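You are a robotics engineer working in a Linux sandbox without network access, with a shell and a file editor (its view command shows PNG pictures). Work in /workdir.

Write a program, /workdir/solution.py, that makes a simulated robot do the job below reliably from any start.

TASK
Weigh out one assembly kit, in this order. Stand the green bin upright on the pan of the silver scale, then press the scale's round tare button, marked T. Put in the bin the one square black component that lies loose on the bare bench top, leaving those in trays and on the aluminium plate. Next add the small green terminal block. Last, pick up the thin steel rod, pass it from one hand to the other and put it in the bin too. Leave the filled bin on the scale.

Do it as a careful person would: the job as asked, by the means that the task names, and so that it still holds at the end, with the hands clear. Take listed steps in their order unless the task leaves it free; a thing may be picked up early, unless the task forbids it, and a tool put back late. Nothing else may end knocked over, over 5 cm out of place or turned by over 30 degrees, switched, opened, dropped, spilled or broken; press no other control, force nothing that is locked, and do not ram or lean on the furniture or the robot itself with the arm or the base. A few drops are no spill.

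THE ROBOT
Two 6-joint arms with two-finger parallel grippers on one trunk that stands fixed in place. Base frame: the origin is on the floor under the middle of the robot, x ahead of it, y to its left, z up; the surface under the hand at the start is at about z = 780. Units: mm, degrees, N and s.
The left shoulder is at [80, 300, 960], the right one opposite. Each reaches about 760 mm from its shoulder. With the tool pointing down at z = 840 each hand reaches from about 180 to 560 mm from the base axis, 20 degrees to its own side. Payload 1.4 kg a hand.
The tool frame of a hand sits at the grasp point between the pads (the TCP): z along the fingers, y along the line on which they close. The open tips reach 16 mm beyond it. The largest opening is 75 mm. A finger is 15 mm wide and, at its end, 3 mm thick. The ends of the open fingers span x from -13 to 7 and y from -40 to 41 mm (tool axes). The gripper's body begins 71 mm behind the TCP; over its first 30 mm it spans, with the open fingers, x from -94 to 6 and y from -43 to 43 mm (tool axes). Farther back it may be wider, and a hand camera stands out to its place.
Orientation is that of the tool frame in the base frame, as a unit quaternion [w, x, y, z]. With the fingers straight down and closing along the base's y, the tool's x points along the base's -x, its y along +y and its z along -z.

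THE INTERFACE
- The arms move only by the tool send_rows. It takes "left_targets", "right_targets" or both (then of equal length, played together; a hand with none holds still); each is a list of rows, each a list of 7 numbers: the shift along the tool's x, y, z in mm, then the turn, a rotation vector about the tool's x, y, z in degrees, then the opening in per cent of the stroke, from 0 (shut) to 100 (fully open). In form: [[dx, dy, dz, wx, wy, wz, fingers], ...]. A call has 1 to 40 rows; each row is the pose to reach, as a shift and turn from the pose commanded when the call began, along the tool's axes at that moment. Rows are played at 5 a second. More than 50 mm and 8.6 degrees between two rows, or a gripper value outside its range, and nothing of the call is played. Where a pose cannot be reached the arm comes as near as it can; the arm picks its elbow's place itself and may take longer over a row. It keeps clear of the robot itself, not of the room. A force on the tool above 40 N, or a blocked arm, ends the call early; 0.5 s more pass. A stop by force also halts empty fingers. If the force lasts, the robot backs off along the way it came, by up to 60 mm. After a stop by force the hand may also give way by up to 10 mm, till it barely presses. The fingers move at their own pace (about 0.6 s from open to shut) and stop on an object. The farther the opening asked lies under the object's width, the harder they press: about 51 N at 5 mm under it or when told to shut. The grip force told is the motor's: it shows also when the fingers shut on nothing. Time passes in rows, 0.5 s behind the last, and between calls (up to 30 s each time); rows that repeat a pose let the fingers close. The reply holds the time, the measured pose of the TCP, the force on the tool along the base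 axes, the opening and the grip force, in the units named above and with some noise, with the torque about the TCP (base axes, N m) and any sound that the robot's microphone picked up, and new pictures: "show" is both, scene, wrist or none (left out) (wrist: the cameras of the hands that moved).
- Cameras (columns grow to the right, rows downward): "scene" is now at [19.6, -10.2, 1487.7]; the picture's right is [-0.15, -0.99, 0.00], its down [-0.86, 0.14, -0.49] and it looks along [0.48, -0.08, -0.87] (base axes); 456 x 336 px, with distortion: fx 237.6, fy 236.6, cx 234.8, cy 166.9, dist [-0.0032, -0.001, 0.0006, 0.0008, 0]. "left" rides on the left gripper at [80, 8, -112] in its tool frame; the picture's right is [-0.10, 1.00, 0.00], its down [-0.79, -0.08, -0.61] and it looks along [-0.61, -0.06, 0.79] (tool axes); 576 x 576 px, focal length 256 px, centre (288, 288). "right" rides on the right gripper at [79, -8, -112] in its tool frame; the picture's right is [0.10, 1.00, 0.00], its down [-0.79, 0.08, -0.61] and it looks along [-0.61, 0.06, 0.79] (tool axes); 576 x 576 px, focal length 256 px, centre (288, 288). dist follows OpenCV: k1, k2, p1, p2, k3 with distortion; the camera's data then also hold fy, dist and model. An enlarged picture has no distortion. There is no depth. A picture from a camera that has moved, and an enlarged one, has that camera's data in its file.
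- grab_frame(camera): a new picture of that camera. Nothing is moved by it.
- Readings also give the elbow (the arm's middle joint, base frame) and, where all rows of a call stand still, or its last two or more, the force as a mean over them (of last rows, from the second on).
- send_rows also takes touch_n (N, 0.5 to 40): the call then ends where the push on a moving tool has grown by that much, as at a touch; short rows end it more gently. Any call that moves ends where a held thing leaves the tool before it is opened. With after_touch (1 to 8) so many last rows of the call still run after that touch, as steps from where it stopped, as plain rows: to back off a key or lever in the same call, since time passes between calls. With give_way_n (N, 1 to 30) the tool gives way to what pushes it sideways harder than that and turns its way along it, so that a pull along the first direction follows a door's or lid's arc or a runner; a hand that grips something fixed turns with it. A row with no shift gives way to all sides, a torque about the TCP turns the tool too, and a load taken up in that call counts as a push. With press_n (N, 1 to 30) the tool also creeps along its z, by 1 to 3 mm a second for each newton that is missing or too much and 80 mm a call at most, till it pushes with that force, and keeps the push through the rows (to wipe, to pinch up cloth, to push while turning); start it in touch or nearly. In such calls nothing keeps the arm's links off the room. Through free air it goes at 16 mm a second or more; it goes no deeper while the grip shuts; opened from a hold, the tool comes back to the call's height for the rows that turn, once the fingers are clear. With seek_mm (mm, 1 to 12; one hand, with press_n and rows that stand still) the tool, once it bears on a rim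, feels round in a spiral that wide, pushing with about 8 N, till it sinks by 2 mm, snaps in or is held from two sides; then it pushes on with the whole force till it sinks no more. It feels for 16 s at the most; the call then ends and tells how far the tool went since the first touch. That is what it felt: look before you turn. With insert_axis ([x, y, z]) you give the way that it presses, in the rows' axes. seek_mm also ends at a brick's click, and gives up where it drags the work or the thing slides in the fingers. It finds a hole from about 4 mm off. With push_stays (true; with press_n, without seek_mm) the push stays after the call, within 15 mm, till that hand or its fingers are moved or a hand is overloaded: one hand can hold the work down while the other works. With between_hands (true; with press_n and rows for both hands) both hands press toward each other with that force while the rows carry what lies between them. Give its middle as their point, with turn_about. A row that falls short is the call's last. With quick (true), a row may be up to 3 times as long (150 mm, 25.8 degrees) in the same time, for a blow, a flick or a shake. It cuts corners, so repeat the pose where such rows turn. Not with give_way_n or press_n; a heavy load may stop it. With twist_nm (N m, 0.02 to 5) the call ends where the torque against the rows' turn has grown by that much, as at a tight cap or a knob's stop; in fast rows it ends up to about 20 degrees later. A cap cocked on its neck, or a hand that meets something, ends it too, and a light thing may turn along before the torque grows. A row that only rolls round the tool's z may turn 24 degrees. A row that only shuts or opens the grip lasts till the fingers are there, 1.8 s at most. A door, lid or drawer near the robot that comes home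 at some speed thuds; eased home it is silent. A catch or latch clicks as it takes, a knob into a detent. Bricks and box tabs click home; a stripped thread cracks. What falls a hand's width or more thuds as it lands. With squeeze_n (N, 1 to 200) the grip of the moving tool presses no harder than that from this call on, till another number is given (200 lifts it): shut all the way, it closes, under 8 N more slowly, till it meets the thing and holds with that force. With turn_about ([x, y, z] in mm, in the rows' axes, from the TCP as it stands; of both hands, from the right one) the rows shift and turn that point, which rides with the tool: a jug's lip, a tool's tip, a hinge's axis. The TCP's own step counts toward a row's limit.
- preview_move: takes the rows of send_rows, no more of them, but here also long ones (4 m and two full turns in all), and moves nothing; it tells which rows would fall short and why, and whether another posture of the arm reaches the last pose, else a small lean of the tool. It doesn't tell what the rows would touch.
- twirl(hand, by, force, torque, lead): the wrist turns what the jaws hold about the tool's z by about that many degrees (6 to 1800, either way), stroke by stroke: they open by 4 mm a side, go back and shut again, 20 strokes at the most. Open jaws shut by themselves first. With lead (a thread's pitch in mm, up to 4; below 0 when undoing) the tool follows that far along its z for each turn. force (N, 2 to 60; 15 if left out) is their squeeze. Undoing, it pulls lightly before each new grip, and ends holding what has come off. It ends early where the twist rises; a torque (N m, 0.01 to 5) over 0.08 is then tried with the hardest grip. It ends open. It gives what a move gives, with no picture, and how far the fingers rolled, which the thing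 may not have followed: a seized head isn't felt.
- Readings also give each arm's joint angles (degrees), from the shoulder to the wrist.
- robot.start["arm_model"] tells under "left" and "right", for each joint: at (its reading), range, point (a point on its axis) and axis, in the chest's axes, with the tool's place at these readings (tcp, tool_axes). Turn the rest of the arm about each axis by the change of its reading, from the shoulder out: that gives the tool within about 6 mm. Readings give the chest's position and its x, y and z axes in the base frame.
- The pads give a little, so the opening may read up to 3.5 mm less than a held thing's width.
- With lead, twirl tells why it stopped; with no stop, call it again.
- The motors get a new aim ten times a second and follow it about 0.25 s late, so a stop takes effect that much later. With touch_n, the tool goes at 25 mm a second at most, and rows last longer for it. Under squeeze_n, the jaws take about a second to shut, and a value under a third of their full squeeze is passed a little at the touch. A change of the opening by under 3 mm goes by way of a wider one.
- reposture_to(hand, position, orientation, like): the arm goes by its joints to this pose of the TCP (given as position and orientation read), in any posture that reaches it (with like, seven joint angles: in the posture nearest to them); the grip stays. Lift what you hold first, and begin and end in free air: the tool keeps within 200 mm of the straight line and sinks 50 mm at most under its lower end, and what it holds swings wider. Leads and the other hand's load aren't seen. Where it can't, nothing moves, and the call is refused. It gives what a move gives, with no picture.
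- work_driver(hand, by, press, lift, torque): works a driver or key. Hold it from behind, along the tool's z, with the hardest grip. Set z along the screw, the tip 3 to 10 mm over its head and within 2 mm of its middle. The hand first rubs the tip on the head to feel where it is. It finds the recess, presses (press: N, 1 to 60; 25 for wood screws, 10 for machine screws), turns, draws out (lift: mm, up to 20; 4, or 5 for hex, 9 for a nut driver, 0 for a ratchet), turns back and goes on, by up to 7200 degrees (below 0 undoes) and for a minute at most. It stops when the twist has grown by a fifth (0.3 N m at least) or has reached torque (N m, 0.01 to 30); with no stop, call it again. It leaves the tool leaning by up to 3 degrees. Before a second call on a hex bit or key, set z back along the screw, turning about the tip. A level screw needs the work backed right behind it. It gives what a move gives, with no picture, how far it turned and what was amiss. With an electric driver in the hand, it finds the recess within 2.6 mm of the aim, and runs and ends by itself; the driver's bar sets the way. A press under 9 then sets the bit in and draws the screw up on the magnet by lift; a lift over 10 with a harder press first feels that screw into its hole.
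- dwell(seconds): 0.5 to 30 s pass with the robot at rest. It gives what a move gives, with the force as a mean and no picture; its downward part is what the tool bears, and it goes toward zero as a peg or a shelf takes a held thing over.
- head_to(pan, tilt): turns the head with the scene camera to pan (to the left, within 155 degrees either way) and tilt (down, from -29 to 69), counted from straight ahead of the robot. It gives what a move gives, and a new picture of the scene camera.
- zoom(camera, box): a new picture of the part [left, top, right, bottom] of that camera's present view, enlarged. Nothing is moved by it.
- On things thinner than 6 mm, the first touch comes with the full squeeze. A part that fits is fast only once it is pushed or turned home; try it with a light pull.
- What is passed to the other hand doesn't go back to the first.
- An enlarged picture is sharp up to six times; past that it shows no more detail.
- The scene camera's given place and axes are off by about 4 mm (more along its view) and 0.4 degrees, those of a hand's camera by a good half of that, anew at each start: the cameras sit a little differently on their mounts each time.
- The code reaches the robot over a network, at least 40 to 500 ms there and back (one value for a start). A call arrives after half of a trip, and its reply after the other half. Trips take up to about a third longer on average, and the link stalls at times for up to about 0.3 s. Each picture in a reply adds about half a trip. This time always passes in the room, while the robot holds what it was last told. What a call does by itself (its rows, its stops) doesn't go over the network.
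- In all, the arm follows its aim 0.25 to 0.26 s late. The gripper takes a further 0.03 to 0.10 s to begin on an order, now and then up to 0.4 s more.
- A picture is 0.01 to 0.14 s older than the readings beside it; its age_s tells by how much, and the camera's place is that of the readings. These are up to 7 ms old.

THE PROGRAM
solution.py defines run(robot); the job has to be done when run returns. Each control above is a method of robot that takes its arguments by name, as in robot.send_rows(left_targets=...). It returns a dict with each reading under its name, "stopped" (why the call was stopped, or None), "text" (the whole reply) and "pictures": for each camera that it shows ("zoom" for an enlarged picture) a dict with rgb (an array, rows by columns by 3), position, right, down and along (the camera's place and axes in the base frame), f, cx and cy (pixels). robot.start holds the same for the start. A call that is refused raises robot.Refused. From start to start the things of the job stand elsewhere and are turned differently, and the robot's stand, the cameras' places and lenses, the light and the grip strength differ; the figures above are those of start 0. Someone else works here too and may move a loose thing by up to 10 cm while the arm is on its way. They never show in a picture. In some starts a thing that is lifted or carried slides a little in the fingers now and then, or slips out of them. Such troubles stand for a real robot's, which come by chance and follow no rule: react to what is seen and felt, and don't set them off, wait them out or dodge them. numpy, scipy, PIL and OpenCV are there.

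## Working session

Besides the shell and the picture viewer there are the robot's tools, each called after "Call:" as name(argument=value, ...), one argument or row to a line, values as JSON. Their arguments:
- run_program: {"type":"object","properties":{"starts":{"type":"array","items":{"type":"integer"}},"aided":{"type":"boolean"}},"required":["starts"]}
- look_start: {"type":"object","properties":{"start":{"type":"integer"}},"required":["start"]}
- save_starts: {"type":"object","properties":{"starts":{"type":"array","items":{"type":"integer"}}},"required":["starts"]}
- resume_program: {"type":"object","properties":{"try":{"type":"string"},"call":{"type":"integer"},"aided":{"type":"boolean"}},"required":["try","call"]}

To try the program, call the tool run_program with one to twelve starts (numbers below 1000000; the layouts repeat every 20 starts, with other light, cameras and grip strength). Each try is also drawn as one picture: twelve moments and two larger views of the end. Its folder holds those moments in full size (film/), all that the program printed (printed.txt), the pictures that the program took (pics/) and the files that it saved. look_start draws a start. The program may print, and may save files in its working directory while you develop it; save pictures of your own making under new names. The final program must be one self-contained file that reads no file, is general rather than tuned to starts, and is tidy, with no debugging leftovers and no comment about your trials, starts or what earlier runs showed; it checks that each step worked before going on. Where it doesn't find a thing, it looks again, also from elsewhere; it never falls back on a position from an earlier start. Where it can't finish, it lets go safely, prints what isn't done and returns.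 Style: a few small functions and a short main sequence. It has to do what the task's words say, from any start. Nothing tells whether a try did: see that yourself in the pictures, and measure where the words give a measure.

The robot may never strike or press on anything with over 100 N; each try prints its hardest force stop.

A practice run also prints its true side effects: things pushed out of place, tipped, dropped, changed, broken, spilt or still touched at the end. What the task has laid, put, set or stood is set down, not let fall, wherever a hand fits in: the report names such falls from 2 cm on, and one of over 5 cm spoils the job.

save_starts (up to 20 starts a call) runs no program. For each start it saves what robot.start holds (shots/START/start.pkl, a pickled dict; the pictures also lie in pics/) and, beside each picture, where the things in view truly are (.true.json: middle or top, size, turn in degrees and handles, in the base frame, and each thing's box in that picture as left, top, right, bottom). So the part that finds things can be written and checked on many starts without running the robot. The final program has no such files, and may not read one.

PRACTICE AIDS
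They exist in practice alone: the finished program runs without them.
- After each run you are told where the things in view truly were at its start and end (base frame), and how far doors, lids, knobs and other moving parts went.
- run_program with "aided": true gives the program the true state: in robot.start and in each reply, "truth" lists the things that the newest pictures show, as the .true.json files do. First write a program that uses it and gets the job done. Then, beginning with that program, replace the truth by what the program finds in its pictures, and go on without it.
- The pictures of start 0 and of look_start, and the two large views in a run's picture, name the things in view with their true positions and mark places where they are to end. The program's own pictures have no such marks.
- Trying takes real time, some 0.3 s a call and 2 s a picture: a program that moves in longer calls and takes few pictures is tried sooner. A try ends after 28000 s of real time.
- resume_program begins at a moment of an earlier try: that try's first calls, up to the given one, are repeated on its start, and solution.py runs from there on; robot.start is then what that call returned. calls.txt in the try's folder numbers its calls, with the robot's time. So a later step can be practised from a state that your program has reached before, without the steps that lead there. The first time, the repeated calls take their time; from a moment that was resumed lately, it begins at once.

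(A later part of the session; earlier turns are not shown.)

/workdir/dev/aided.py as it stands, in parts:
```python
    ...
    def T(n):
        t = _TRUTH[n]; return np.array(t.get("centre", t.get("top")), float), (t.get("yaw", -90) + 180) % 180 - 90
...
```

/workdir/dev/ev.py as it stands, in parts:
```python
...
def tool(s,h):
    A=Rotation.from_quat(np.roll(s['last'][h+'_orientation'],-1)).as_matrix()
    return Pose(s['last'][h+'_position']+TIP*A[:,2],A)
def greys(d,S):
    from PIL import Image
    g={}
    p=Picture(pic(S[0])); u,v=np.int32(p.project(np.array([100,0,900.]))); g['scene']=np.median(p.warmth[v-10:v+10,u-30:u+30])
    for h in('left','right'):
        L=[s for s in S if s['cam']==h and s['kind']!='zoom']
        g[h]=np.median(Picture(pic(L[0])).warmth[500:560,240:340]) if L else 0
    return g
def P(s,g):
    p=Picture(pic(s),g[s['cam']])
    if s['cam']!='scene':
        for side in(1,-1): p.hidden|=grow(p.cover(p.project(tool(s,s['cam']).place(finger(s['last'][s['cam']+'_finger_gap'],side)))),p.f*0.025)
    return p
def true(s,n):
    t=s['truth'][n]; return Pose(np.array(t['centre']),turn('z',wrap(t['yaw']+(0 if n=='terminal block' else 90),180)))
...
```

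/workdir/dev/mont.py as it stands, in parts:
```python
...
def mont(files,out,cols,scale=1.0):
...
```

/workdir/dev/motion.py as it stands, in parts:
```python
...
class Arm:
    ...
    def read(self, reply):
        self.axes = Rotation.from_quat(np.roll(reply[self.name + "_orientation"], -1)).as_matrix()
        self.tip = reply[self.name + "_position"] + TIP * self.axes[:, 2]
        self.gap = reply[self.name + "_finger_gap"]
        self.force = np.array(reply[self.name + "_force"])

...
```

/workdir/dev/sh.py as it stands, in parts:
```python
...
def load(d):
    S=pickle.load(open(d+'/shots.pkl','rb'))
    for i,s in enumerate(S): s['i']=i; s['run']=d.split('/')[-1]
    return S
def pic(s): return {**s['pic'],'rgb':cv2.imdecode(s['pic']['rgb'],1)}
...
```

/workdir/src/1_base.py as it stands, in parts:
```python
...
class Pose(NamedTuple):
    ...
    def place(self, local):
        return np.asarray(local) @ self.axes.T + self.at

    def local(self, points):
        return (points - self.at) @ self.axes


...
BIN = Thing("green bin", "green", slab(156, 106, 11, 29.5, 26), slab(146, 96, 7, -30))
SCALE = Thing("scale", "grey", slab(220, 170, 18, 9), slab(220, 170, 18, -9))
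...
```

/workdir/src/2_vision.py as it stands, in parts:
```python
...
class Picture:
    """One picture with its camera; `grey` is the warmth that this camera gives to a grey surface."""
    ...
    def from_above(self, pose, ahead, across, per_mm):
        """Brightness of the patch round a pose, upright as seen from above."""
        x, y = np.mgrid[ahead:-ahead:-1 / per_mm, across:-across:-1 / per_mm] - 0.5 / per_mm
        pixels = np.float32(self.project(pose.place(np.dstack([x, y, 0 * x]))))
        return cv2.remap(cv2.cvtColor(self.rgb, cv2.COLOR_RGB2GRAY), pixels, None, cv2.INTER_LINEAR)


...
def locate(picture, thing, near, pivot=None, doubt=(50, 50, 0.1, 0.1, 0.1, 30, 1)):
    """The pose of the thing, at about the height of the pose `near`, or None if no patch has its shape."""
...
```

```bash
cd /workdir && cat dev/motion.py dev/aided.py dev/dbg.py
```

```text
import cv2
import numpy as np
from scipy.optimize import least_squares
from scipy.spatial.transform import Rotation

UP = np.array([0.0, 0.0, 1.0])
BENCH = 780.0
TIP = 16.0
STROKE = 75.0


def turn(axis, degrees):
    return Rotation.from_euler(axis, degrees, degrees=True).as_matrix()


def attitude(yaw=0.0, pitch=0.0, roll=0.0):
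    return turn("z", yaw) @ turn("x", roll) @ turn("y", 180 - pitch)


def rotvec(matrix):
    return Rotation.from_matrix(matrix).as_rotvec(degrees=True)


class Arm:
    def __init__(self, robot, name):
        self.robot, self.name = robot, name
        self.side = 1 if name == "left" else -1
        self.shoulder = np.array([60.0, 300.0 * self.side, 960.0])
        self.opening = STROKE
        self.read(robot.start)
        self.aim, self.aim_axes, self.wanted = self.tip, self.axes, self.axes

    def read(self, reply):
        self.axes = Rotation.from_quat(np.roll(reply[self.name + "_orientation"], -1)).as_matrix()
        self.tip = reply[self.name + "_position"] + TIP * self.axes[:, 2]
        self.gap = reply[self.name + "_finger_gap"]
        self.force = np.array(reply[self.name + "_force"])

    def stretch(self, tip, axes):
        wrist = tip - (166.2 + TIP) * axes[:, 2] - 44.2 * axes[:, 0] - self.shoulder
        out = np.hypot(*wrist[:2])
        pitch = np.arctan2(axes[:2, 2] @ wrist[:2] / out, -axes[2, 2])
        return np.hypot(out - 20 - 74 * np.sin(pitch), wrist[2] + 74 * np.cos(pitch))

    def move(self, tip=None, axes=None, opening=None, step=25.0, hold=0):
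        tip = self.aim if tip is None else np.array(tip, float)
        self.wanted = axes = self.wanted if axes is None else axes
        self.opening = self.opening if opening is None else opening
        shift, spin = self.aim_axes.T @ (tip - self.aim), rotvec(self.aim_axes.T @ axes)
        count = int(np.clip(np.ceil(max(np.linalg.norm(shift) / step, np.linalg.norm(spin) / 6)), 1, 40 - hold))
        rows = []
        for part in np.arange(1, count + 1) / count:
            swing = TIP * (UP - Rotation.from_rotvec(part * spin, degrees=True).apply(UP))
            rows.append([*(part * shift + swing), *(part * spin), 100 * self.opening / STROKE])
        reply = self.robot.send_rows(**{self.name + "_targets": np.round(rows + rows[-1:] * hold, 3).tolist()})
        self.read(reply)
        self.aim, self.aim_axes = tip, axes
        LOG(self.name[0], reply["time_s"], "aim", tip, "err", self.tip - tip, rotvec(self.axes @ axes.T), "F", self.force, "gap", self.gap, reply["text"].split("head pan")[1].split("\n")[1:] or "", reply.get("sound", ""))  #DBG
        if reply["stopped"] or np.linalg.norm(self.tip - tip) > 35 or np.linalg.norm(rotvec(self.axes.T @ axes)) > 6:
            self.aim, self.aim_axes = self.tip, self.axes
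            return False
        return True

    def nudge(self, tip, step=10.0):
        wanted = self.wanted
        done = self.move(self.aim + tip - self.tip, wanted @ self.axes.T @ self.aim_axes, step=step)
        self.wanted = wanted
        return done

    def settle(self, tip, axes=None, opening=None, step=30.0):
        self.move(tip, axes, opening, step)
        for _ in range(2):
            if np.linalg.norm(tip - self.tip) > 2:
                self.nudge(tip)

    def lower(self, tip, beyond=0.0):
        stalled = 0
        for _ in range(20):
            height = self.tip[2] - tip[2]
            if height + beyond < 1.5:
                break
            drop = min(height + beyond, max(0.6 * (height - 4), 4))
            self.nudge(tip + (height - drop) * UP)
            stalled = stalled + drop if height - (self.tip[2] - tip[2]) < 0.3 * drop else 0
            if stalled >= 7:
                return True
        return False

    def grip(self, opening):
        wanted = self.wanted
        self.move(axes=self.aim_axes, opening=opening, hold=2)
        self.wanted = wanted

def proj(p, X):
    q = (np.array(X, float) - p['position']) @ np.array([p['right'], p['down'], p['along']]).T
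    return q[..., :2] / q[..., 2:] * p['f'] + [p['cx'], p['cy']]

def run(robot):
    L, R = Arm(robot, "left"), Arm(robot, "right")
    def park(a):
        if a.tip[2] < 890: a.move([*a.aim[:2], 900])
        a.move([270, 430 * a.side, 980], attitude(0, 10))
    park(L); park(R)
    robot.tag = "overview"
    sc = robot.head_to(pan=0, tilt=58)['pictures']['scene']
    def zoom(X, z, tag):
        robot.tag = tag
        u, v = proj(sc, X); w, h = 456 / z / 2, 336 / z / 2
        return robot.zoom(camera='scene', box=[u - w, v - h, u + w, v + h])
    def snap(a, tag):
        robot.tag = tag
        return robot.grab_frame(camera=a.name)
    def rodzoom(tag):
        robot.tag = tag
        return robot.zoom(camera="left", box=[198, 90, 378, 270])
    def T(n):
        t = _TRUTH[n]; return np.array(t.get("centre", t.get("top")), float), (t.get("yaw", -90) + 180) % 180 - 90
    def pitch_for(a, tips, yaw, lo=0):
        return next((p for p in range(lo, 45, 2) if all(a.stretch(t, attitude(yaw, p)) < 500 for t in tips)), 45)
    zoom([400, 180, 780], 2.5, "tileL"); zoom([400, -180, 780], 2.5, "tileR")
    pan, _ = T("parts scale pan"); zoom(pan - [20, 0, 0], 4, "scale")
    b, yaw = T("good bin"); zoom(b, 4, "bin")
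    p = pitch_for(L, [pan + [0, 49, 65]], 0, 20); LOG("pitch", p)
    for k in range(3):
        b, yaw = T("good bin"); g = b + turn("z", yaw) @ [0, 49, 0]
        L.settle(g + 55 * UP, attitude(yaw, p), 45); snap(L, "bin")
        if np.allclose(T("good bin")[0], b): break
    L.lower(g); L.grip(0)
    L.move(L.aim + 45 * UP, step=12)
    g = pan + [0, 49, 30]
    L.settle(g + 22 * UP, attitude(0, p), step=20); snap(L, "bin_over")
    LOG("touch", L.lower(g, 12), L.tip - g); L.move(L.aim + 5 * UP); L.grip(40)
    L.move(L.aim - 60 * L.aim_axes[:, 2]); park(L)
    zoom(pan - [20, 0, -20], 4, "bin_on"); btn = T("parts scale tare button")[0] + 2 * UP
    A = attitude(90, 10, -15)
    R.move(btn + [-10, 0, 80], A, 0)
    R.settle(btn + 22 * UP, A, 0); snap(R, "button")
    LOG("touch", R.lower(btn + [0, 0, 2], 14), R.tip - btn); LOG(_TRUTH["parts scale tare button"]["now"])
    R.move(btn + [-20, 0, 60]); park(R); zoom(pan - [20, 0, -20], 4, "tared")
    def pick(a, name, off, opening):
        zoom(T(name)[0], 5, name)
        for k in range(3):
            c, yaw = T(name); g = c + turn("z", yaw) @ [off, 0, 0]; g[2] = BENCH
            p = pitch_for(a, [g + 60 * UP], yaw, 0); LOG("pitch", p)
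            a.move(g + 100 * UP, attitude(yaw, p + 4), opening)
            a.settle(g + 30 * UP, attitude(yaw, p), opening); snap(a, name)
            if np.allclose(T(name)[0], c): break
        LOG("touch", a.lower(g, 12), a.tip - g); a.move(a.aim + 5 * UP); snap(a, name + "_low")
        a.grip(0); a.move(a.aim + 45 * UP, step=12)
        return p
    def put(a, name, spot, yaw):
        b, byaw = T("good bin"); g = b + turn("z", byaw) @ [*spot, -22]
        p = pitch_for(a, [g + 72 * UP], yaw + byaw, 20); LOG("pitch", p)
        a.settle(np.array([*a.aim[:2], 895]))
        a.move(g + 85 * UP - turn("z", yaw + byaw) @ [10, 0, 0], attitude(yaw + byaw, p))
        a.settle(g + 72 * UP, attitude(yaw + byaw, p), step=20); snap(a, name + "_over"); name == "steel rod" and rodzoom("rod_over")
        LOG("touch", a.lower(g), a.tip - g)
        a.grip(a.gap + 9); a.move(a.aim + 80 * UP - turn("z", yaw + byaw) @ [10, 0, 0]); park(a); zoom(pan - [20, 0, -20], 4, name + "_done")
    pick(L, "finished component", 0, 50); put(L, "finished component", (-15, -14), -20)
    pick(R, "terminal block", 0, 58); put(R, "terminal block", (25, 6), 10)
    p = pick(R, "steel rod", 40, 35)
    C = np.array([max(pan[0] - 128, 320), pan[1] - 180, 828]); 
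    R.settle(C + [40, 0, 0] + 3 * attitude(0, 0, 50)[:, 2], attitude(0, p, 50), step=15)
    pl = pitch_for(L, [pan + 80 * UP], -28, 20)
    A = attitude(0, pl, -35); down = attitude(0, 0, -35)[:, 2]
    L.move(C - 110 * down, A, 45)
    L.settle(C - 18 * down, A, 45); snap(L, "pass"); rodzoom("rod_pass")
    L.settle(C + 8 * down, A, 45, step=10); rodzoom("rod_in"); snap(R, "pass_in")
    L.grip(0); R.grip(30); R.move(R.aim - 60 * R.aim_axes[:, 2], step=12); rodzoom("rod_held"); park(R)
    put(L, "steel rod", (0, 0), -28)
import pickle
np.set_printoptions(precision=1, suppress=True, linewidth=250)
_LINES, _SHOTS, _TRUTH = [], [], {}
def LOG(*a): _LINES.append(" ".join(str(round(x, 2) if isinstance(x, float) else x) for x in a))
class Spy:
    def __init__(self, robot):
        self._r, self.start, self.Refused, self.tag, self.n, self.last = robot, robot.start, robot.Refused, "", 0, dict(robot.start)
        self._note(robot.start)
    def _note(self, r):
        for t in r.get("truth") or []:
            if t["name"] == "finished component" and t["centre"][1] < -280: continue
            old = _TRUTH.get(t["name"])
            if old and "centre" in t and "bristle" not in t["name"] and "raw" not in t["name"] and np.abs(np.subtract(t["centre"], old["centre"])).max() > 1.5:
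                LOG("   TRUE", t["name"], t["centre"], t.get("yaw"), t.get("tilt"))
            _TRUTH[t["name"]] = t
    def __getattr__(self, name):
        def call(**kw):
            r = getattr(self._r, name)(**kw)
            self.n += 1
            self._note(r)
            self.last.update({k: v for k, v in r.items() if k not in ("pictures", "truth", "text")})
            for c, p in r.get("pictures", {}).items():
                LOG("   PIC", len(_SHOTS), "call", self.n, self.tag, kw.get("camera", c))
                _SHOTS.append(dict(tag=self.tag, call=self.n, cam=kw.get("camera", c), kind=name, pic={**p, "rgb": cv2.imencode(".png", p["rgb"])[1]}, truth=dict(_TRUTH), last={k: v for k, v in self.last.items() if k not in ("pictures", "truth", "text", "arm_model")}))
            return r
        return call
_run = run
def run(robot):
    try: _run(Spy(robot))
    finally:
        open("log.txt", "w").write("\n".join(_LINES) + "\n")
        pickle.dump(_SHOTS, open("shots.pkl", "wb"))
```

```bash
cd /workdir && cat dev/ev.py dev/ev1.py dev/ev2.py dev/tags.py dev/sh.py dev/mont.py dev/lg.sh; nproc
```

```text
from sh import *
import time
exec(open('/workdir/src/1_base.py').read()+open('/workdir/src/2_vision.py').read())
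np.set_printoptions(precision=1,suppress=True,linewidth=200)
NAMES={'good bin':BIN,'parts scale':SCALE,'finished component':COMPONENT,'terminal block':BLOCK,'steel rod':ROD}
def tool(s,h):
    A=Rotation.from_quat(np.roll(s['last'][h+'_orientation'],-1)).as_matrix()
    return Pose(s['last'][h+'_position']+TIP*A[:,2],A)
def greys(d,S):
    from PIL import Image
    g={}
    p=Picture(pic(S[0])); u,v=np.int32(p.project(np.array([100,0,900.]))); g['scene']=np.median(p.warmth[v-10:v+10,u-30:u+30])
    for h in('left','right'):
        L=[s for s in S if s['cam']==h and s['kind']!='zoom']
        g[h]=np.median(Picture(pic(L[0])).warmth[500:560,240:340]) if L else 0
    return g
def P(s,g):
    p=Picture(pic(s),g[s['cam']])
    if s['cam']!='scene':
        for side in(1,-1): p.hidden|=grow(p.cover(p.project(tool(s,s['cam']).place(finger(s['last'][s['cam']+'_finger_gap'],side)))),p.f*0.025)
    return p
def true(s,n):
    t=s['truth'][n]; return Pose(np.array(t['centre']),turn('z',wrap(t['yaw']+(0 if n=='terminal block' else 90),180)))
def draw(p,thing,pose,t):
    im=(255*(p.rgb/255.)**.7).astype(np.uint8); im[p.hidden]//=2
    if pose is not None:
        cv2.polylines(im,[np.int32(cv2.convexHull(np.float32(p.project(pose.place(thing.shape))))*16)],True,(255,0,255),1,cv2.LINE_AA,4)
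        e=p.dbg[1][::3]; im[e[:,1],e[:,0]]=(255,255,0)
    return label(im[:336] if im.shape[0]>400 and 'rod_' not in t else im,t)
from ev import *
jobs={'scale':[('tileR','scene'),('scale','scene'),('tared','scene')],'bin':[('tileL','scene'),('bin','scene'),('tared','scene'),('steel rod_done','scene'),('bin','left'),('finished component_over','left'),('terminal block_over','right'),('steel rod_over','left')],
'component':[('tileL','scene'),('tileR','scene'),('finished component','scene'),('finished component','left'),('finished component_low','left')],'block':[('tileR','scene'),('terminal block','scene'),('terminal block','right'),('terminal block_low','right')],'rod':[('tileR','scene'),('steel rod','scene'),('steel rod','right'),('steel rod_low','right')]}
k=sys.argv[1]; n=[x for x in NAMES if k in x][0]; ims=[]
D=[(d,load(d)) for d in sorted(glob.glob('/workdir/runs/00[56]_*'))]
for t,c in jobs[k]:
    o=[];t0=time.time()
    for d,S in D:
        g=greys(d,S); s=[s for s in S if s['tag']==t and s['cam']==c][-1]; p=P(s,g); T=true(s,n)
        r=locate(p,NAMES[n],T) if c=='scene' else locate(p,NAMES[n],T,tool(s,c).at,(50,50,2,3,3,30,.3) if k=='bin' else (50,50,.1,.1,.1,30,1))
        o.append('None' if r is None else '%s %.1f %s%.2f'%(r.at-T.at,wrap(r.yaw-T.yaw,180),np.degrees(r.axes[:2,2]) if c!='scene' and k=='bin' else '',p.dbg[0]))
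        if c!='scene' or t=='tared': ims.append(draw(p,NAMES[n],r,s['run']+' '+t))
    print(t,c,'%.1fs'%((time.time()-t0)/len(D)),' | '.join(o).replace('  ',' '))
mont(ims,'/workdir/dev/m.png',7,0.46)
from ev import *
D=[(d,load(d)) for d in sorted(glob.glob('/workdir/runs/00[56]_*'))]
ims=[]
for t,c,n in [('terminal block','scene','terminal block'),('terminal block_low','right','terminal block'),('finished component','scene','finished component'),('bin','scene','good bin'),('bin','left','good bin'),('finished component_over','left','good bin')]:
    for d,S in [D[i] for i in (0,1,3,4,6)]:
        g=greys(d,S); s=[s for s in S if s['tag']==t and s['cam']==c][-1]; p=P(s,g); T=true(s,n); th=NAMES[n]
        r=locate(p,th,T) if c=='scene' or th is not BIN else locate(p,th,T,tool(s,c).at,(50,50,2,3,3,30,.3))
        px=p.project((r or T).place(th.shape)); m=(px.min(0)+px.max(0))/2; w=min((px.max(0)-px.min(0)).max()*1.15+8,480); k=300/w
        M=np.array([[k,0,150-k*m[0]],[0,k,130-k*m[1]]])
        im=cv2.warpAffine((255*(p.rgb/255.)**.6).astype(np.uint8),M,(300,260),flags=cv2.INTER_CUBIC)
        for o in patches(p,th,T)[0]: cv2.polylines(im,[np.int32((o*k+M[:,2])*16)],True,(255,255,0),1,cv2.LINE_AA,4)
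        if r: cv2.polylines(im,[np.int32(cv2.convexHull(np.float32(px*k+M[:,2]))*16)],True,(255,0,255),1,cv2.LINE_AA,4)
        ims.append(im)
mont(ims,'/workdir/dev/m.png',5)
from sh import *
# usage: tags.py runglob cols width tag[:cam] ...
ims=[]; w=int(sys.argv[3])
for d in sorted(glob.glob('/workdir/runs/'+sys.argv[1])):
    S=load(d)
    for t in sys.argv[4:]:
        t,_,c=t.partition(':')
        for s in [s for s in S if s['tag']==t and (not c or s['cam']==c)][-1:]:
            im=pic(s)['rgb']; im=cv2.resize(im,(w,int(im.shape[0]*w/im.shape[1])),interpolation=cv2.INTER_AREA)
            ims.append(label(im,f"{s['run']} {s['i']} {t}"))
mont(ims,'/workdir/dev/m.png',int(sys.argv[2]))
import sys,pickle,cv2,glob,numpy as np
sys.path.insert(0,'/workdir/dev')
from mont import mont
def load(d):
    S=pickle.load(open(d+'/shots.pkl','rb'))
    for i,s in enumerate(S): s['i']=i; s['run']=d.split('/')[-1]
    return S
def pic(s): return {**s['pic'],'rgb':cv2.imdecode(s['pic']['rgb'],1)}
def label(im,t):
    im=im.copy(); cv2.putText(im,t,(3,14),0,0.5,(255,255,0),1,cv2.LINE_AA); return im
if __name__=='__main__':
    S=load('/workdir/runs/'+sys.argv[1])
    ims=[]
    for i in sys.argv[2:]:
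        s=S[int(i)]; im=pic(s)['rgb'][:430]; im=cv2.resize(im,(456,int(im.shape[0]*456/im.shape[1])),interpolation=cv2.INTER_AREA)
        ims.append(label(im,f"{i} {s['tag']} {s['cam']}"))
    mont(ims,'/workdir/dev/m.png',min(4,len(ims)))
import sys
from PIL import Image, ImageDraw
def mont(files,out,cols,scale=1.0):
    ims=[Image.open(f).convert('RGB') if isinstance(f,str) else Image.fromarray(f) for f in files]
    ims=[i.resize((int(i.width*scale),int(i.height*scale)),Image.LANCZOS) for i in ims]
    w=max(i.width for i in ims);h=max(i.height for i in ims)
    W=Image.new('RGB',(w*cols,h*((len(ims)+cols-1)//cols)))
    for k,i in enumerate(ims):
        if isinstance(files[k],str): ImageDraw.Draw(i).text((2,2),files[k].split('/')[-1],fill=(255,255,0))
        W.paste(i,(w*(k%cols),h*(k//cols)))
    W.save(out)
if __name__=='__main__': mont(sys.argv[3:],'/workdir/dev/m.png',int(sys.argv[1]),float(sys.argv[2]))
#!/bin/bash
# condensed log: moves only when they carry a message
grep -v -E '^[lr] [0-9.]+ aim .* gap [0-9.-]+ *$' $1/log.txt | awk '/TRUE/{k=$2 $3; if(k==pk){last=$0; next} if(last)print last; last=""; pk=k; print; next} {if(last)print last; last=""; pk=""; print}' | cut -c1-${2:-220}
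2
```

```bash
cd /workdir/dev && sed -i 's/^BIN = .*/BIN = Thing("green bin", "green", np.r_[slab(152, 102, 9, 30), slab(156, 106, 11, 27)], slab(146, 96, 7, -30))/' ../src/1_base.py && python3 ev1.py bin && echo OK
```

```text
tileL scene 0.1s [12.7 -1. -0. ] 0.1 1.00 | [-4.9 4.8 -0. ] 0.0 0.99 | [1.3 0.2 0. ] 0.1 0.96 | [-2.4 -1.9 -0. ] -0.1 0.98 | [ 1.5 6.6 -0. ] 0.4 0.99 | [-6.3 -2.1 0. ] 0.4 0.99 | [ 0.3 -4.3 0. ] -0.1 0.97
bin scene 0.1s [13. -0.9 0. ] 0.0 0.99 | [-4.9 4.6 0. ] 0.0 1.00 | [2.2 0.4 0. ] -0.0 0.97 | [-2.3 -2.4 -0. ] -0.2 0.98 | [1. 6.1 0. ] 0.4 0.99 | [-5.6 -1.9 0. ] 0.2 0.99 | [-0.8 -5.6 0. ] -0.4 0.99
tared scene 0.1s [13.9 -2.6 0. ] -0.5 0.99 | [-3.8 2.8 0. ] 0.3 0.99 | [ 1.3 -1.8 0. ] -1.0 0.95 | [-4.3 -1.3 0. ] -0.1 1.00 | [2.8 5.2 0. ] -0.2 0.99 | [-5.2 -0.8 0. ] -0.3 0.98 | [-2.1 -5.1 0. ] -0.2 0.99
steel rod_done scene 0.1s [13.7 -1.7 0. ] -0.2 0.98 | [-3.9 3.  0. ] -0.1 1.00 | [ 1.7 -2.1 0. ] -0.7 0.96 | [-3.6 -1.6 -0. ] -0.7 0.99 | [3.1 4.9 0. ] 0.3 0.99 | [-5.3 -0.6 0. ] -0.7 0.99 | [-1.5 -5.1 0. ] -0.4 0.99
bin left 0.1s [-0.1 -2.2 5.5] -2.5 [-0.1 -0.8]1.00 | [ 6.1 -1.6 4.7] 2.9 [0.2 0.1]1.00 | [1.8 1. 0.3] -1.0 [ 1. -1.1]1.00 | [-3.2 -0.1 2.7] -0.4 [ 0.5 -2.1]1.00 | [-3.2 -0.8 7.3] -2.6 [-2.9 0.2]1.00 | [ 2.3 -4.3 5.4] 0.6 [-0.5 0.5]1.00 | [ 0.5 -3.4 1.5] -1.9 [1.9 1. ]1.00
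finished component_over left 0.2s [-5.9 -9.8 14.9] -2.2 [0.9 0.1]0.97 | [ 2.9 -4.1 7.5] 3.5 [-0.4 0.9]0.97 | [-4.7 4. 16.4] 2.7 [ 12.1 -13.8]0.99 | [-2.4 -5.  8. ] 0.1 [-1.2 -1.2]0.97 | [ -2.4 -10.9 10.6] -2.6 [-2.8 2.3]0.98 | [ 0. -6.3 7.7] 1.2 [-0.9 1.1]0.97 | [ 3.2 -0.7 2.4] -1.3 [ 2.6 -0.2]0.98
terminal block_over right 0.1s [2.1 9.3 8.3] -0.0 [-1.7 1.7]0.99 | [ 0.9 -0.7 5.3] 1.2 [-0.4 1.7]1.00 | [-0.7 2.9 4.2] -1.9 [0.8 0.4]1.00 | [ 2.1 -4.3 1.6] 0.0 [0.4 2.3]0.99 | [10.8 -9.2 0.3] 2.2 [-0.3 6.3]0.99 | [ 2. -5.2 3.8] 1.6 [0. 2.]1.00 | [-2.6 2.3 3.8] -0.5 [ 0.7 -0.1]1.00
steel rod_over left 0.1s [-0.3 -8.5 12.4] -2.3 [-1.2 -1.5]0.99 | [ 1.8 -0.5 10.4] -0.7 [ 3.9 -1.5]0.99 | [2.5 3.7 7.8] -4.6 [ 2.1 -1.3]0.99 | [-1.5 0.6 9.4] -3.6 [ 2. -1.5]0.99 | [-2. -3.2 12.7] -3.4 [ 2.2 -4.4]0.98 | [-0.5 -3.1 10.2] -3.1 [2.4 1.4]0.99 | [ 4. -0.4 2. ] -2.2 [2.3 0.5]1.00
OK
```

View /workdir/start0/pics/000_scene.png

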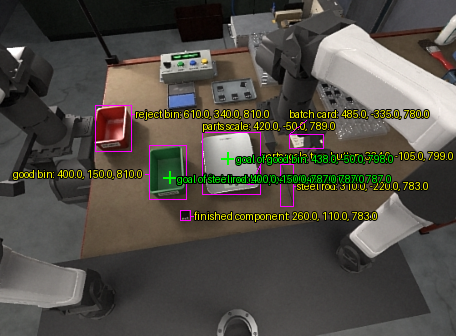

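```bash
cd /workdir/dev && python3 ev2.py && echo OK
```

```text
OK
```

View /workdir/dev/m.png

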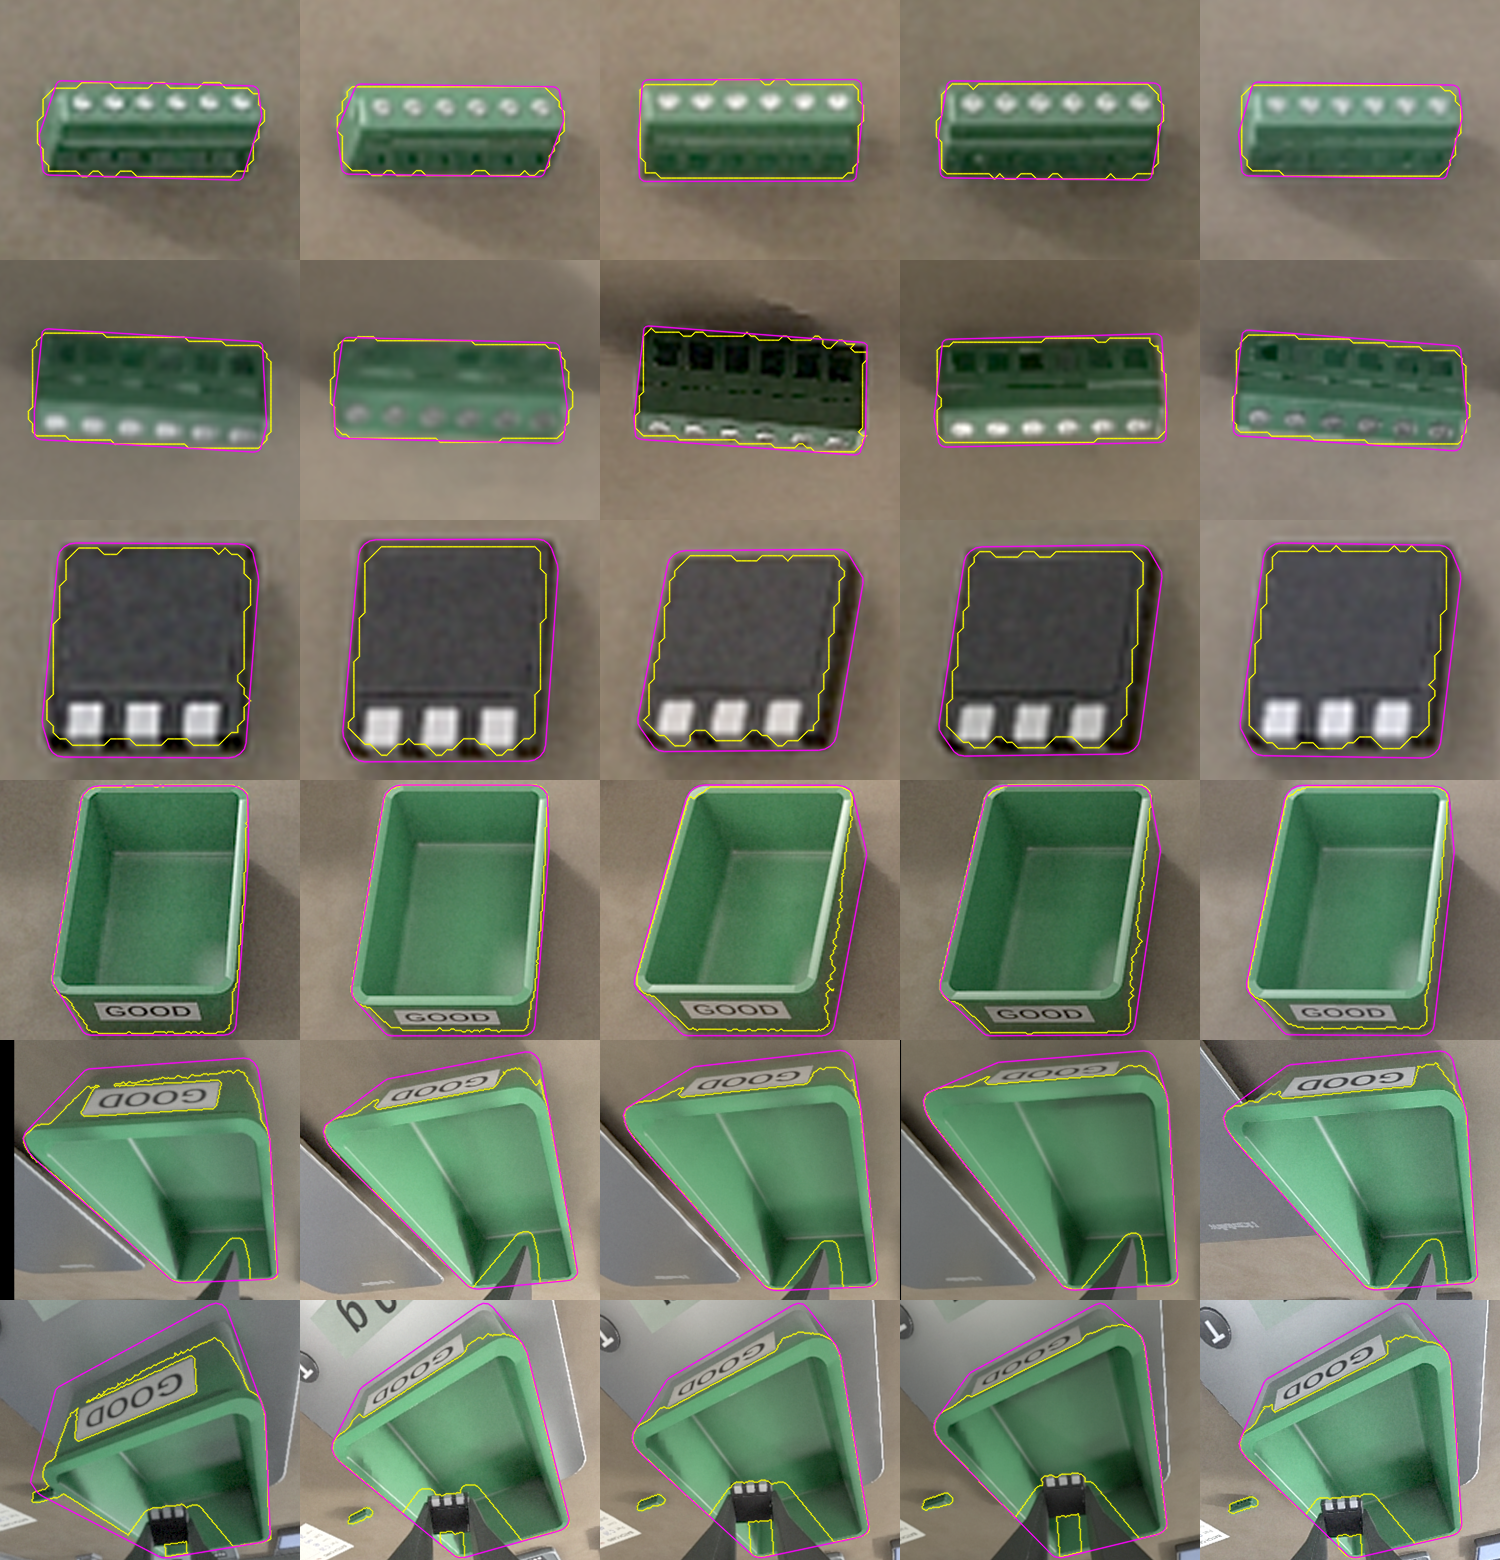

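```bash
cd /workdir/dev && cat > t1.py <<'E'
from ev import *
D=[(d,load(d)) for d in sorted(glob.glob('/workdir/runs/00[56]_*'))]
for n,c in (('finished component','left'),('terminal block','right'),('steel rod','left')):
  print(n)
  for d,S in D:
    g=greys(d,S)
    s0=[s for s in S if s['tag']==(n+'_low' if n!='steel rod' else 'rod_held')][-1]; s=[s for s in S if s['tag']==n+'_over'][-1]
    t0,t=tool(s0,c),tool(s,c)
    loc=t0.local(true(s0,n).at); 
    p=P(s,g); T=true(s,'good bin'); r=locate(p,BIN,T,t.at,(50,50,6,3,3,30,.3))
    print(s['run'],'in-hand at grasp',loc,' pitch %.0f'%np.degrees(np.arccos(-t.axes[2,2])),'true-read(held)',true(s,n).at-t.place(loc*[1,0,1]),' -(bin fit err)',T.at-r.at, np.degrees(r.axes[:2,2]))
E
python3 t1.py
```

```text
finished component
005_start7 in-hand at grasp [-0.  -0.4 -3.1]  pitch 34 true-read(held) [-1.1  6.3 -7.3]  -(bin fit err) [-27.4   9.9  28.6] [  1.8 -34.3]
006_start1 in-hand at grasp [ 0.4  1.1 -2.5]  pitch 20 true-read(held) [ 1.5  2.  -2.5]  -(bin fit err) [-2.8  4.  -7.8] [-0.4  0.8]
006_start10 in-hand at grasp [-1.6 -2.  -2. ]  pitch 34 true-read(held) [-2.8  0.7 -3.8]  -(bin fit err) [  9.4  -3.4 -21.5] [ 14.2 -13.7]
006_start16 in-hand at grasp [-1.5  0.  -3.2]  pitch 20 true-read(held) [-3.3  4.7 -3.8]  -(bin fit err) [ 2.5  4.9 -8.2] [-1.2 -1.3]
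006_start3 in-hand at grasp [-0.1  0.8 -3.3]  pitch 20 true-read(held) [-2.2 10.7 -6.9]  -(bin fit err) [  2.5  10.8 -11. ] [-2.8  2.2]
006_start5 in-hand at grasp [-0.2  0.4 -2.6]  pitch 20 true-read(held) [-1.8  5.9 -3.8]  -(bin fit err) [ 0.1  6.2 -7.9] [-0.8  0.9]
006_start6 in-hand at grasp [ 0.5  0.6 -2.4]  pitch 20 true-read(held) [-3.4 -3.   0.6]  -(bin fit err) [-3.1  0.6 -2.5] [ 2.6 -0.2]
terminal block
005_start7 in-hand at grasp [-0.6  0.2 -3.2]  pitch 30 true-read(held) [ 1.8 -8.2 -5.5]  -(bin fit err) [-5.9 -5.8 -2.5] [  9.1 -18.2]
006_start1 in-hand at grasp [-0.3 -0.8 -6.6]  pitch 20 true-read(held) [-1.8 -1.4 -1.1]  -(bin fit err) [-0.9  0.7 -5.4] [-0.4  1.7]
006_start10 in-hand at grasp [ 1.1 -0.3 -6.7]  pitch 20 true-read(held) [-1.4  0.4 -1.1]  -(bin fit err) [ 0.7 -2.9 -4.3] [0.8 0.4]
006_start16 in-hand at grasp [-3.5  0.9 -5. ]  pitch 44 true-read(held) [-3.6  4.5 -2. ]  -(bin fit err) [-2.1  4.3 -1.6] [0.4 2.3]
006_start3 in-hand at grasp [-1.   0.4 -4.3]  pitch 34 true-read(held) [-6.   5.3  1.4]  -(bin fit err) [-10.8   9.2  -0.4] [-0.3  6.3]
006_start5 in-hand at grasp [ 0.3  0.  -6.9]  pitch 20 true-read(held) [-3.1  1.   0.2]  -(bin fit err) [-2.   5.2 -3.9] [0. 2.]
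006_start6 in-hand at grasp [-0.5  0.2 -6.1]  pitch 24 true-read(held) [ 0.2 -1.8 -2.3]  -(bin fit err) [ 2.6 -2.3 -3.9] [ 0.7 -0.1]
steel rodTraceback (most recent call last):
  File "/workdir/dev/t1.py", line 7, in <module>
    s0=[s for s in S if s['tag']==(n+'_low' if n!='steel rod' else 'rod_held')][-1]; s=[s for s in S if s['tag']==n+'_over'][-1]
       ~~~~~~~~~~~~~~~~~~~~~~~~~~~~~~~~~~~~~~~~~~~~~~~~~~~~~~~~~~~~~~~~~~~~~~~~^^^^
IndexError: list index out of range
```

```bash
cd /workdir/dev && python3 tags.py '006*' 6 300 button pass 'steel rod_over' && echo OK; python3 -c "
import cv2,PIL,scipy;print(cv2.__version__,PIL.__version__,scipy.__version__)"
```

```text
OK
4.12.0 12.3.0 1.16.1
```

View /workdir/dev/m.png

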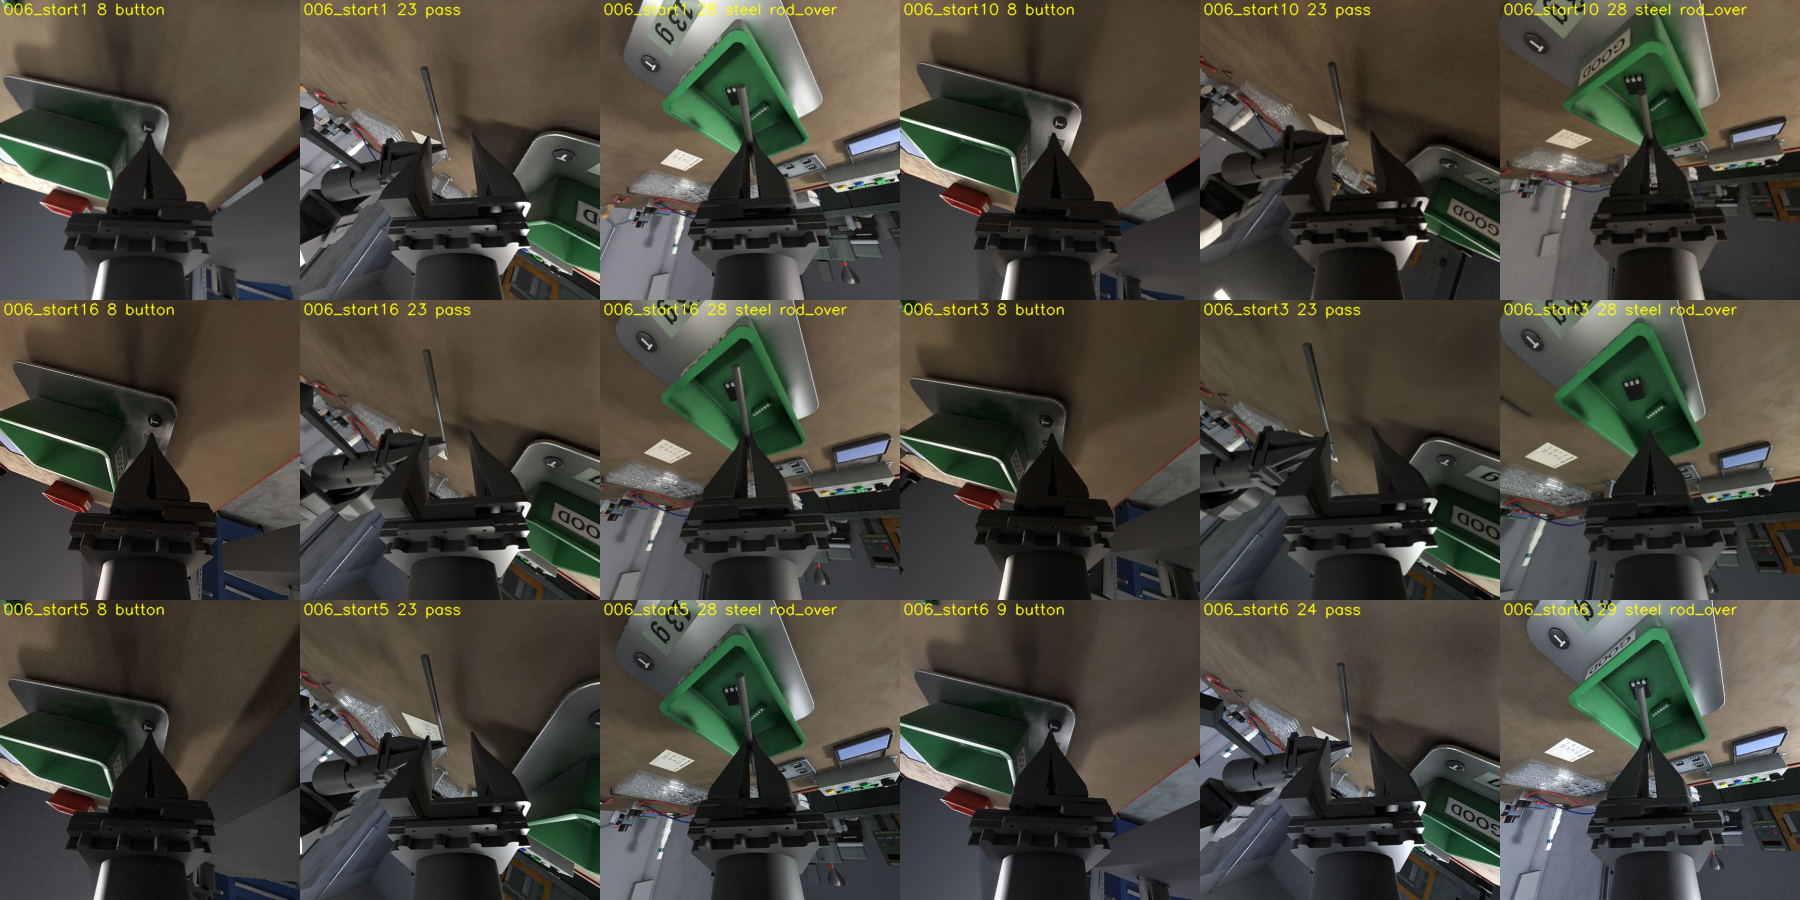

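```bash
cd /workdir/dev && cat > t2.py <<'E'
from ev import *
D=[(d,load(d)) for d in sorted(glob.glob('/workdir/runs/00[56]_*'))]
ims=[]
for t in ('button','scale','bin_on','tared','finished component_done','terminal block_done','steel rod_done'):
  for d,S in D:
    g=greys(d,S); s=[s for s in S if s['tag']==t][-1]; p=P(s,g); T=true(s,'parts scale')
    if t=='button': im=p.from_above(Pose(T.place([-86,-55,12]),T.axes),25,25,4); im=(255*(im/255)**.6).astype(np.uint8)
    else:
        s0=[s for s in S if s['tag']=='scale'][-1]; T=locate(P(s0,g),SCALE,T)
        im=p.from_above(Pose(T.place([-86,0,9]),T.axes),14,32,3.5)
    ims.append(np.dstack([im]*3))
mont(ims[:7],'/tmp/a.png',7); mont(ims[7:],'/tmp/b.png',7)
a,b=cv2.imread('/tmp/a.png'),cv2.imread('/tmp/b.png'); a=np.pad(a,((0,0),(0,b.shape[1]-a.shape[1]),(0,0))); cv2.imwrite('m.png',np.vstack([a,b]))
E
python3 t2.py && echo OK
```

```text
OK
```

View /workdir/dev/m.png

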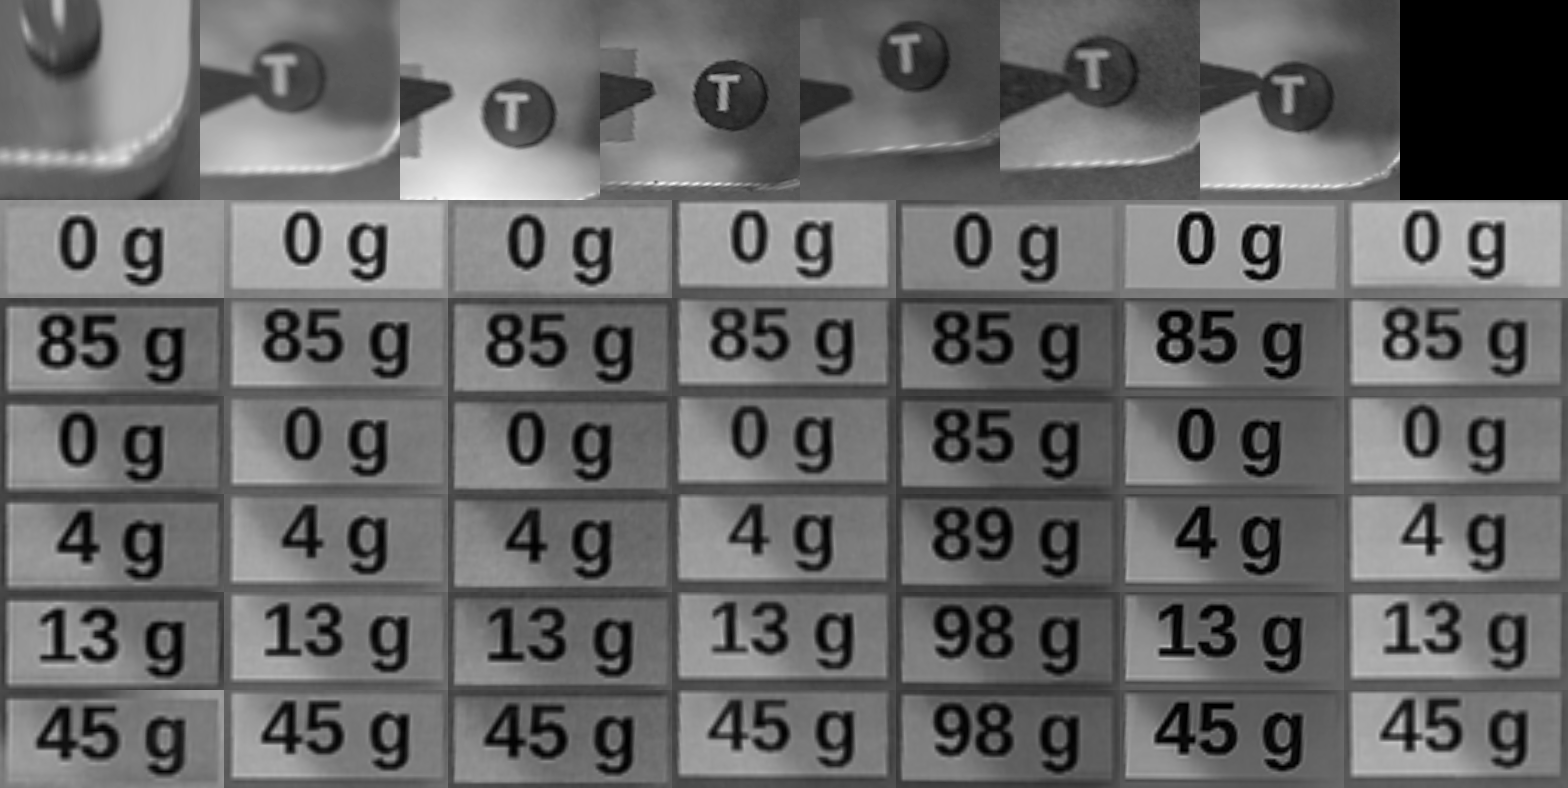

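```bash
cd /workdir/dev && cat kin.py && cat > t3.py <<'E'
from ev import *
np.set_printoptions(precision=2)
D=[(d,load(d)) for d in sorted(glob.glob('/workdir/runs/00[56]_*'))]
for d,S in D:
  st=pickle.load(open('/workdir/shots/%s/start.pkl'%d.split('start')[-1],'rb'))
  for h in('left','right'):
    L=[s for s in S if s['cam']==h and s['kind']!='zoom' and s['tag'] in('finished component','finished component_low','terminal block','terminal block_low','steel rod','steel rod_low','pass')]
    W=[Picture(pic(s)).warmth for s in L]
    print(d[-8:],h,'start %.2f'%np.median(Picture(st['pictures'][h]).warmth[500:560,240:340]),np.array([np.median(w[500:560,240:340]) for w in W]),'bench',np.array([np.percentile(w[120:280,180:400],60) for w in W]))
for j in st['arm_model']['left']['joints'] if 'joints' in st['arm_model']['left'] else [st['arm_model']['left']]: print(j)
E
python3 t3.py
```

```text
import sys; sys.path.insert(0,'/workdir/dev')
from head import *
def ik(h,p,R):
    s=1 if h=='left' else -1
    Y=np.array(p,float)-166.2*R[:,2]-44.2*R[:,0]-[60,300*s,960]
    az=np.arctan2(Y[1],Y[0]); Q=Ro.from_euler('z',-az).as_matrix()@R
    z=Q[:,2]; pit=np.arctan2(z[0],-z[2]); side=np.arcsin(z[1])
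    r=np.hypot(*Y[:2])-20-74*np.sin(pit); hh=Y[2]+74*np.cos(pit)
    d=np.hypot(r,hh); a,b=264,252.2
    j2=90-np.degrees(np.arctan2(hh,r)+np.arccos(np.clip((a*a+d*d-b*b)/(2*a*d),-1,1)))
    j4=13.7+np.degrees(np.arccos(np.clip((d*d-a*a-b*b)/(2*a*b),-1,1)))
    j5=180-np.degrees(pit)-j2-j4
    x0=np.array([-np.cos(pit),0,-np.sin(pit)])
    j7=np.degrees(np.arctan2(np.cross(x0,Q[:,0])@-z,x0@Q[:,0]))
    return np.array([-s*np.degrees(az),j2,j4,j5,90+s*np.degrees(side),s*j7]),d
def fingers(gap):
    P=[]
    for z in np.arange(16,-72,-3.):
        back=np.interp(-z,[-16,35,45,55],[-7,-57,-72,-95]); t=np.interp(-z,[-16,5,32,55],[3,6,15,25])
        for x in (7,back):
            for s in(-1,1): P.append([x,s*(gap/2+t),z])
    return np.array(P)
def clear(p,R,gap):
    X=fingers(gap)@R.T+p
    return np.max([X[:,2]-60,np.minimum(72-abs(X[:,0]),47-abs(X[:,1]))],0).min()
if __name__=='__main__':
    for r in pickle.load(open('runs/004_start0/log.pkl','rb'))[::3]:
        if 'left_position' in r:
            for h in('left','right'): print(ik(h,*pose(r,h)),r[h+'_joint angles'])
    for pan in([538,-50],[488,-100],[538,-100],[538,100],[388,-100]):
        print(pan)
        for yaw in(-22,-28,28):
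          for off in(0,15,30):
            o=[]
            for pitch in(0,10,20,25,30,35,40):
                R=att(yaw,pitch); tip=rot('z',yaw)@[-off,0,3+7*np.sin(np.radians(pitch))]; p=tip-16*R[:,2]
                o.append('%d:%3d/%3d c%3d'%(pitch,ik('left',p+[*pan,798],R)[1],ik('left',p+[*pan,798+75],R)[1],clear(p,R,14)))
            print(' ',yaw,off,*o,sep='  ')
5_start7 left start -0.05 [-0.06 -0.06 -0.06 -0.06 -0.06 -0.06] bench [0.29 0.28 0.28 0.28 0.28 0.28]
5_start7 right start -0.05 [-0.03 -0.02 -0.04 -0.04] bench [0.3  0.3  0.29 0.29]
6_start1 left start 0.01 [0.01 0.01 0.03] bench [0.36 0.36 0.36]
6_start1 right start -0.01 [ 0.    0.   -0.01 -0.  ] bench [0.35 0.35 0.34 0.34]
_start10 left start 0.17 [0.17 0.18 0.2 ] bench [0.49 0.5  0.5 ]
_start10 right start 0.09 [0.11 0.12 0.1  0.11] bench [0.44 0.44 0.43 0.44]
_start16 left start 0.06 [0.06 0.06 0.07] bench [0.39 0.39 0.39]
_start16 right start 0.13 [0.2  0.24 0.15 0.15] bench [0.46 0.47 0.47 0.46]
6_start3 left start 0.02 [0.03 0.03 0.03] bench [0.36 0.37 0.36]
6_start3 right start 0.12 [0.16 0.16 0.13 0.14] bench [0.46 0.47 0.46 0.46]
6_start5 left start -0.03 [-0.04 -0.04 -0.02] bench [-0.04 -0.05  0.31]
6_start5 right start 0.02 [0.03 0.03 0.03 0.03] bench [0.38 0.38 0.37 0.37]
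6_start6 left start -0.12 [-0.12 -0.12 -0.11] bench [0.23 0.23 0.23]
6_start6 right start -0.08 [-0.07 -0.07 -0.07 -0.07] bench [0.29 0.28 0.27 0.27]
{'at': [-36.21, 5.68, 0.0, 87.38, 86.56, 90.53, -35.96], 'range': [[-148.0, 173.0], [-88.0, 118.0], [0.0, 0.0], [2.0, 175.0], [-88.0, 88.0], [2.0, 178.0], [-118.0, 118.0]], 'point': [[60.0, 300.0, -40.9], [76.2, 311.8, 0.0], [76.2, 311.8, 0.0], [97.2, 327.2, 262.7], [297.2, 473.6, 309.5], [329.5, 497.3, 235.8], [297.6, 474.3, 200.2]], 'axis': [[0.0, 0.0, -1.0], [-0.5907, 0.8069, 0.0], [0.0, 0.0, 0.0], [-0.5907, 0.8069, 0.0], [-0.5907, 0.8069, 0.0], [0.8069, 0.5907, 0.0066], [0.0002, -0.0114, 0.9999]], 'slides': [False, False, False, False, False, False, False], 'tcp': [253.6, 475.6, 69.3], 'tool_axes': [[-1.0, -0.0044, 0.0001], [-0.0044, 0.9999, 0.0114], [-0.0002, 0.0114, -0.9999]]}
```

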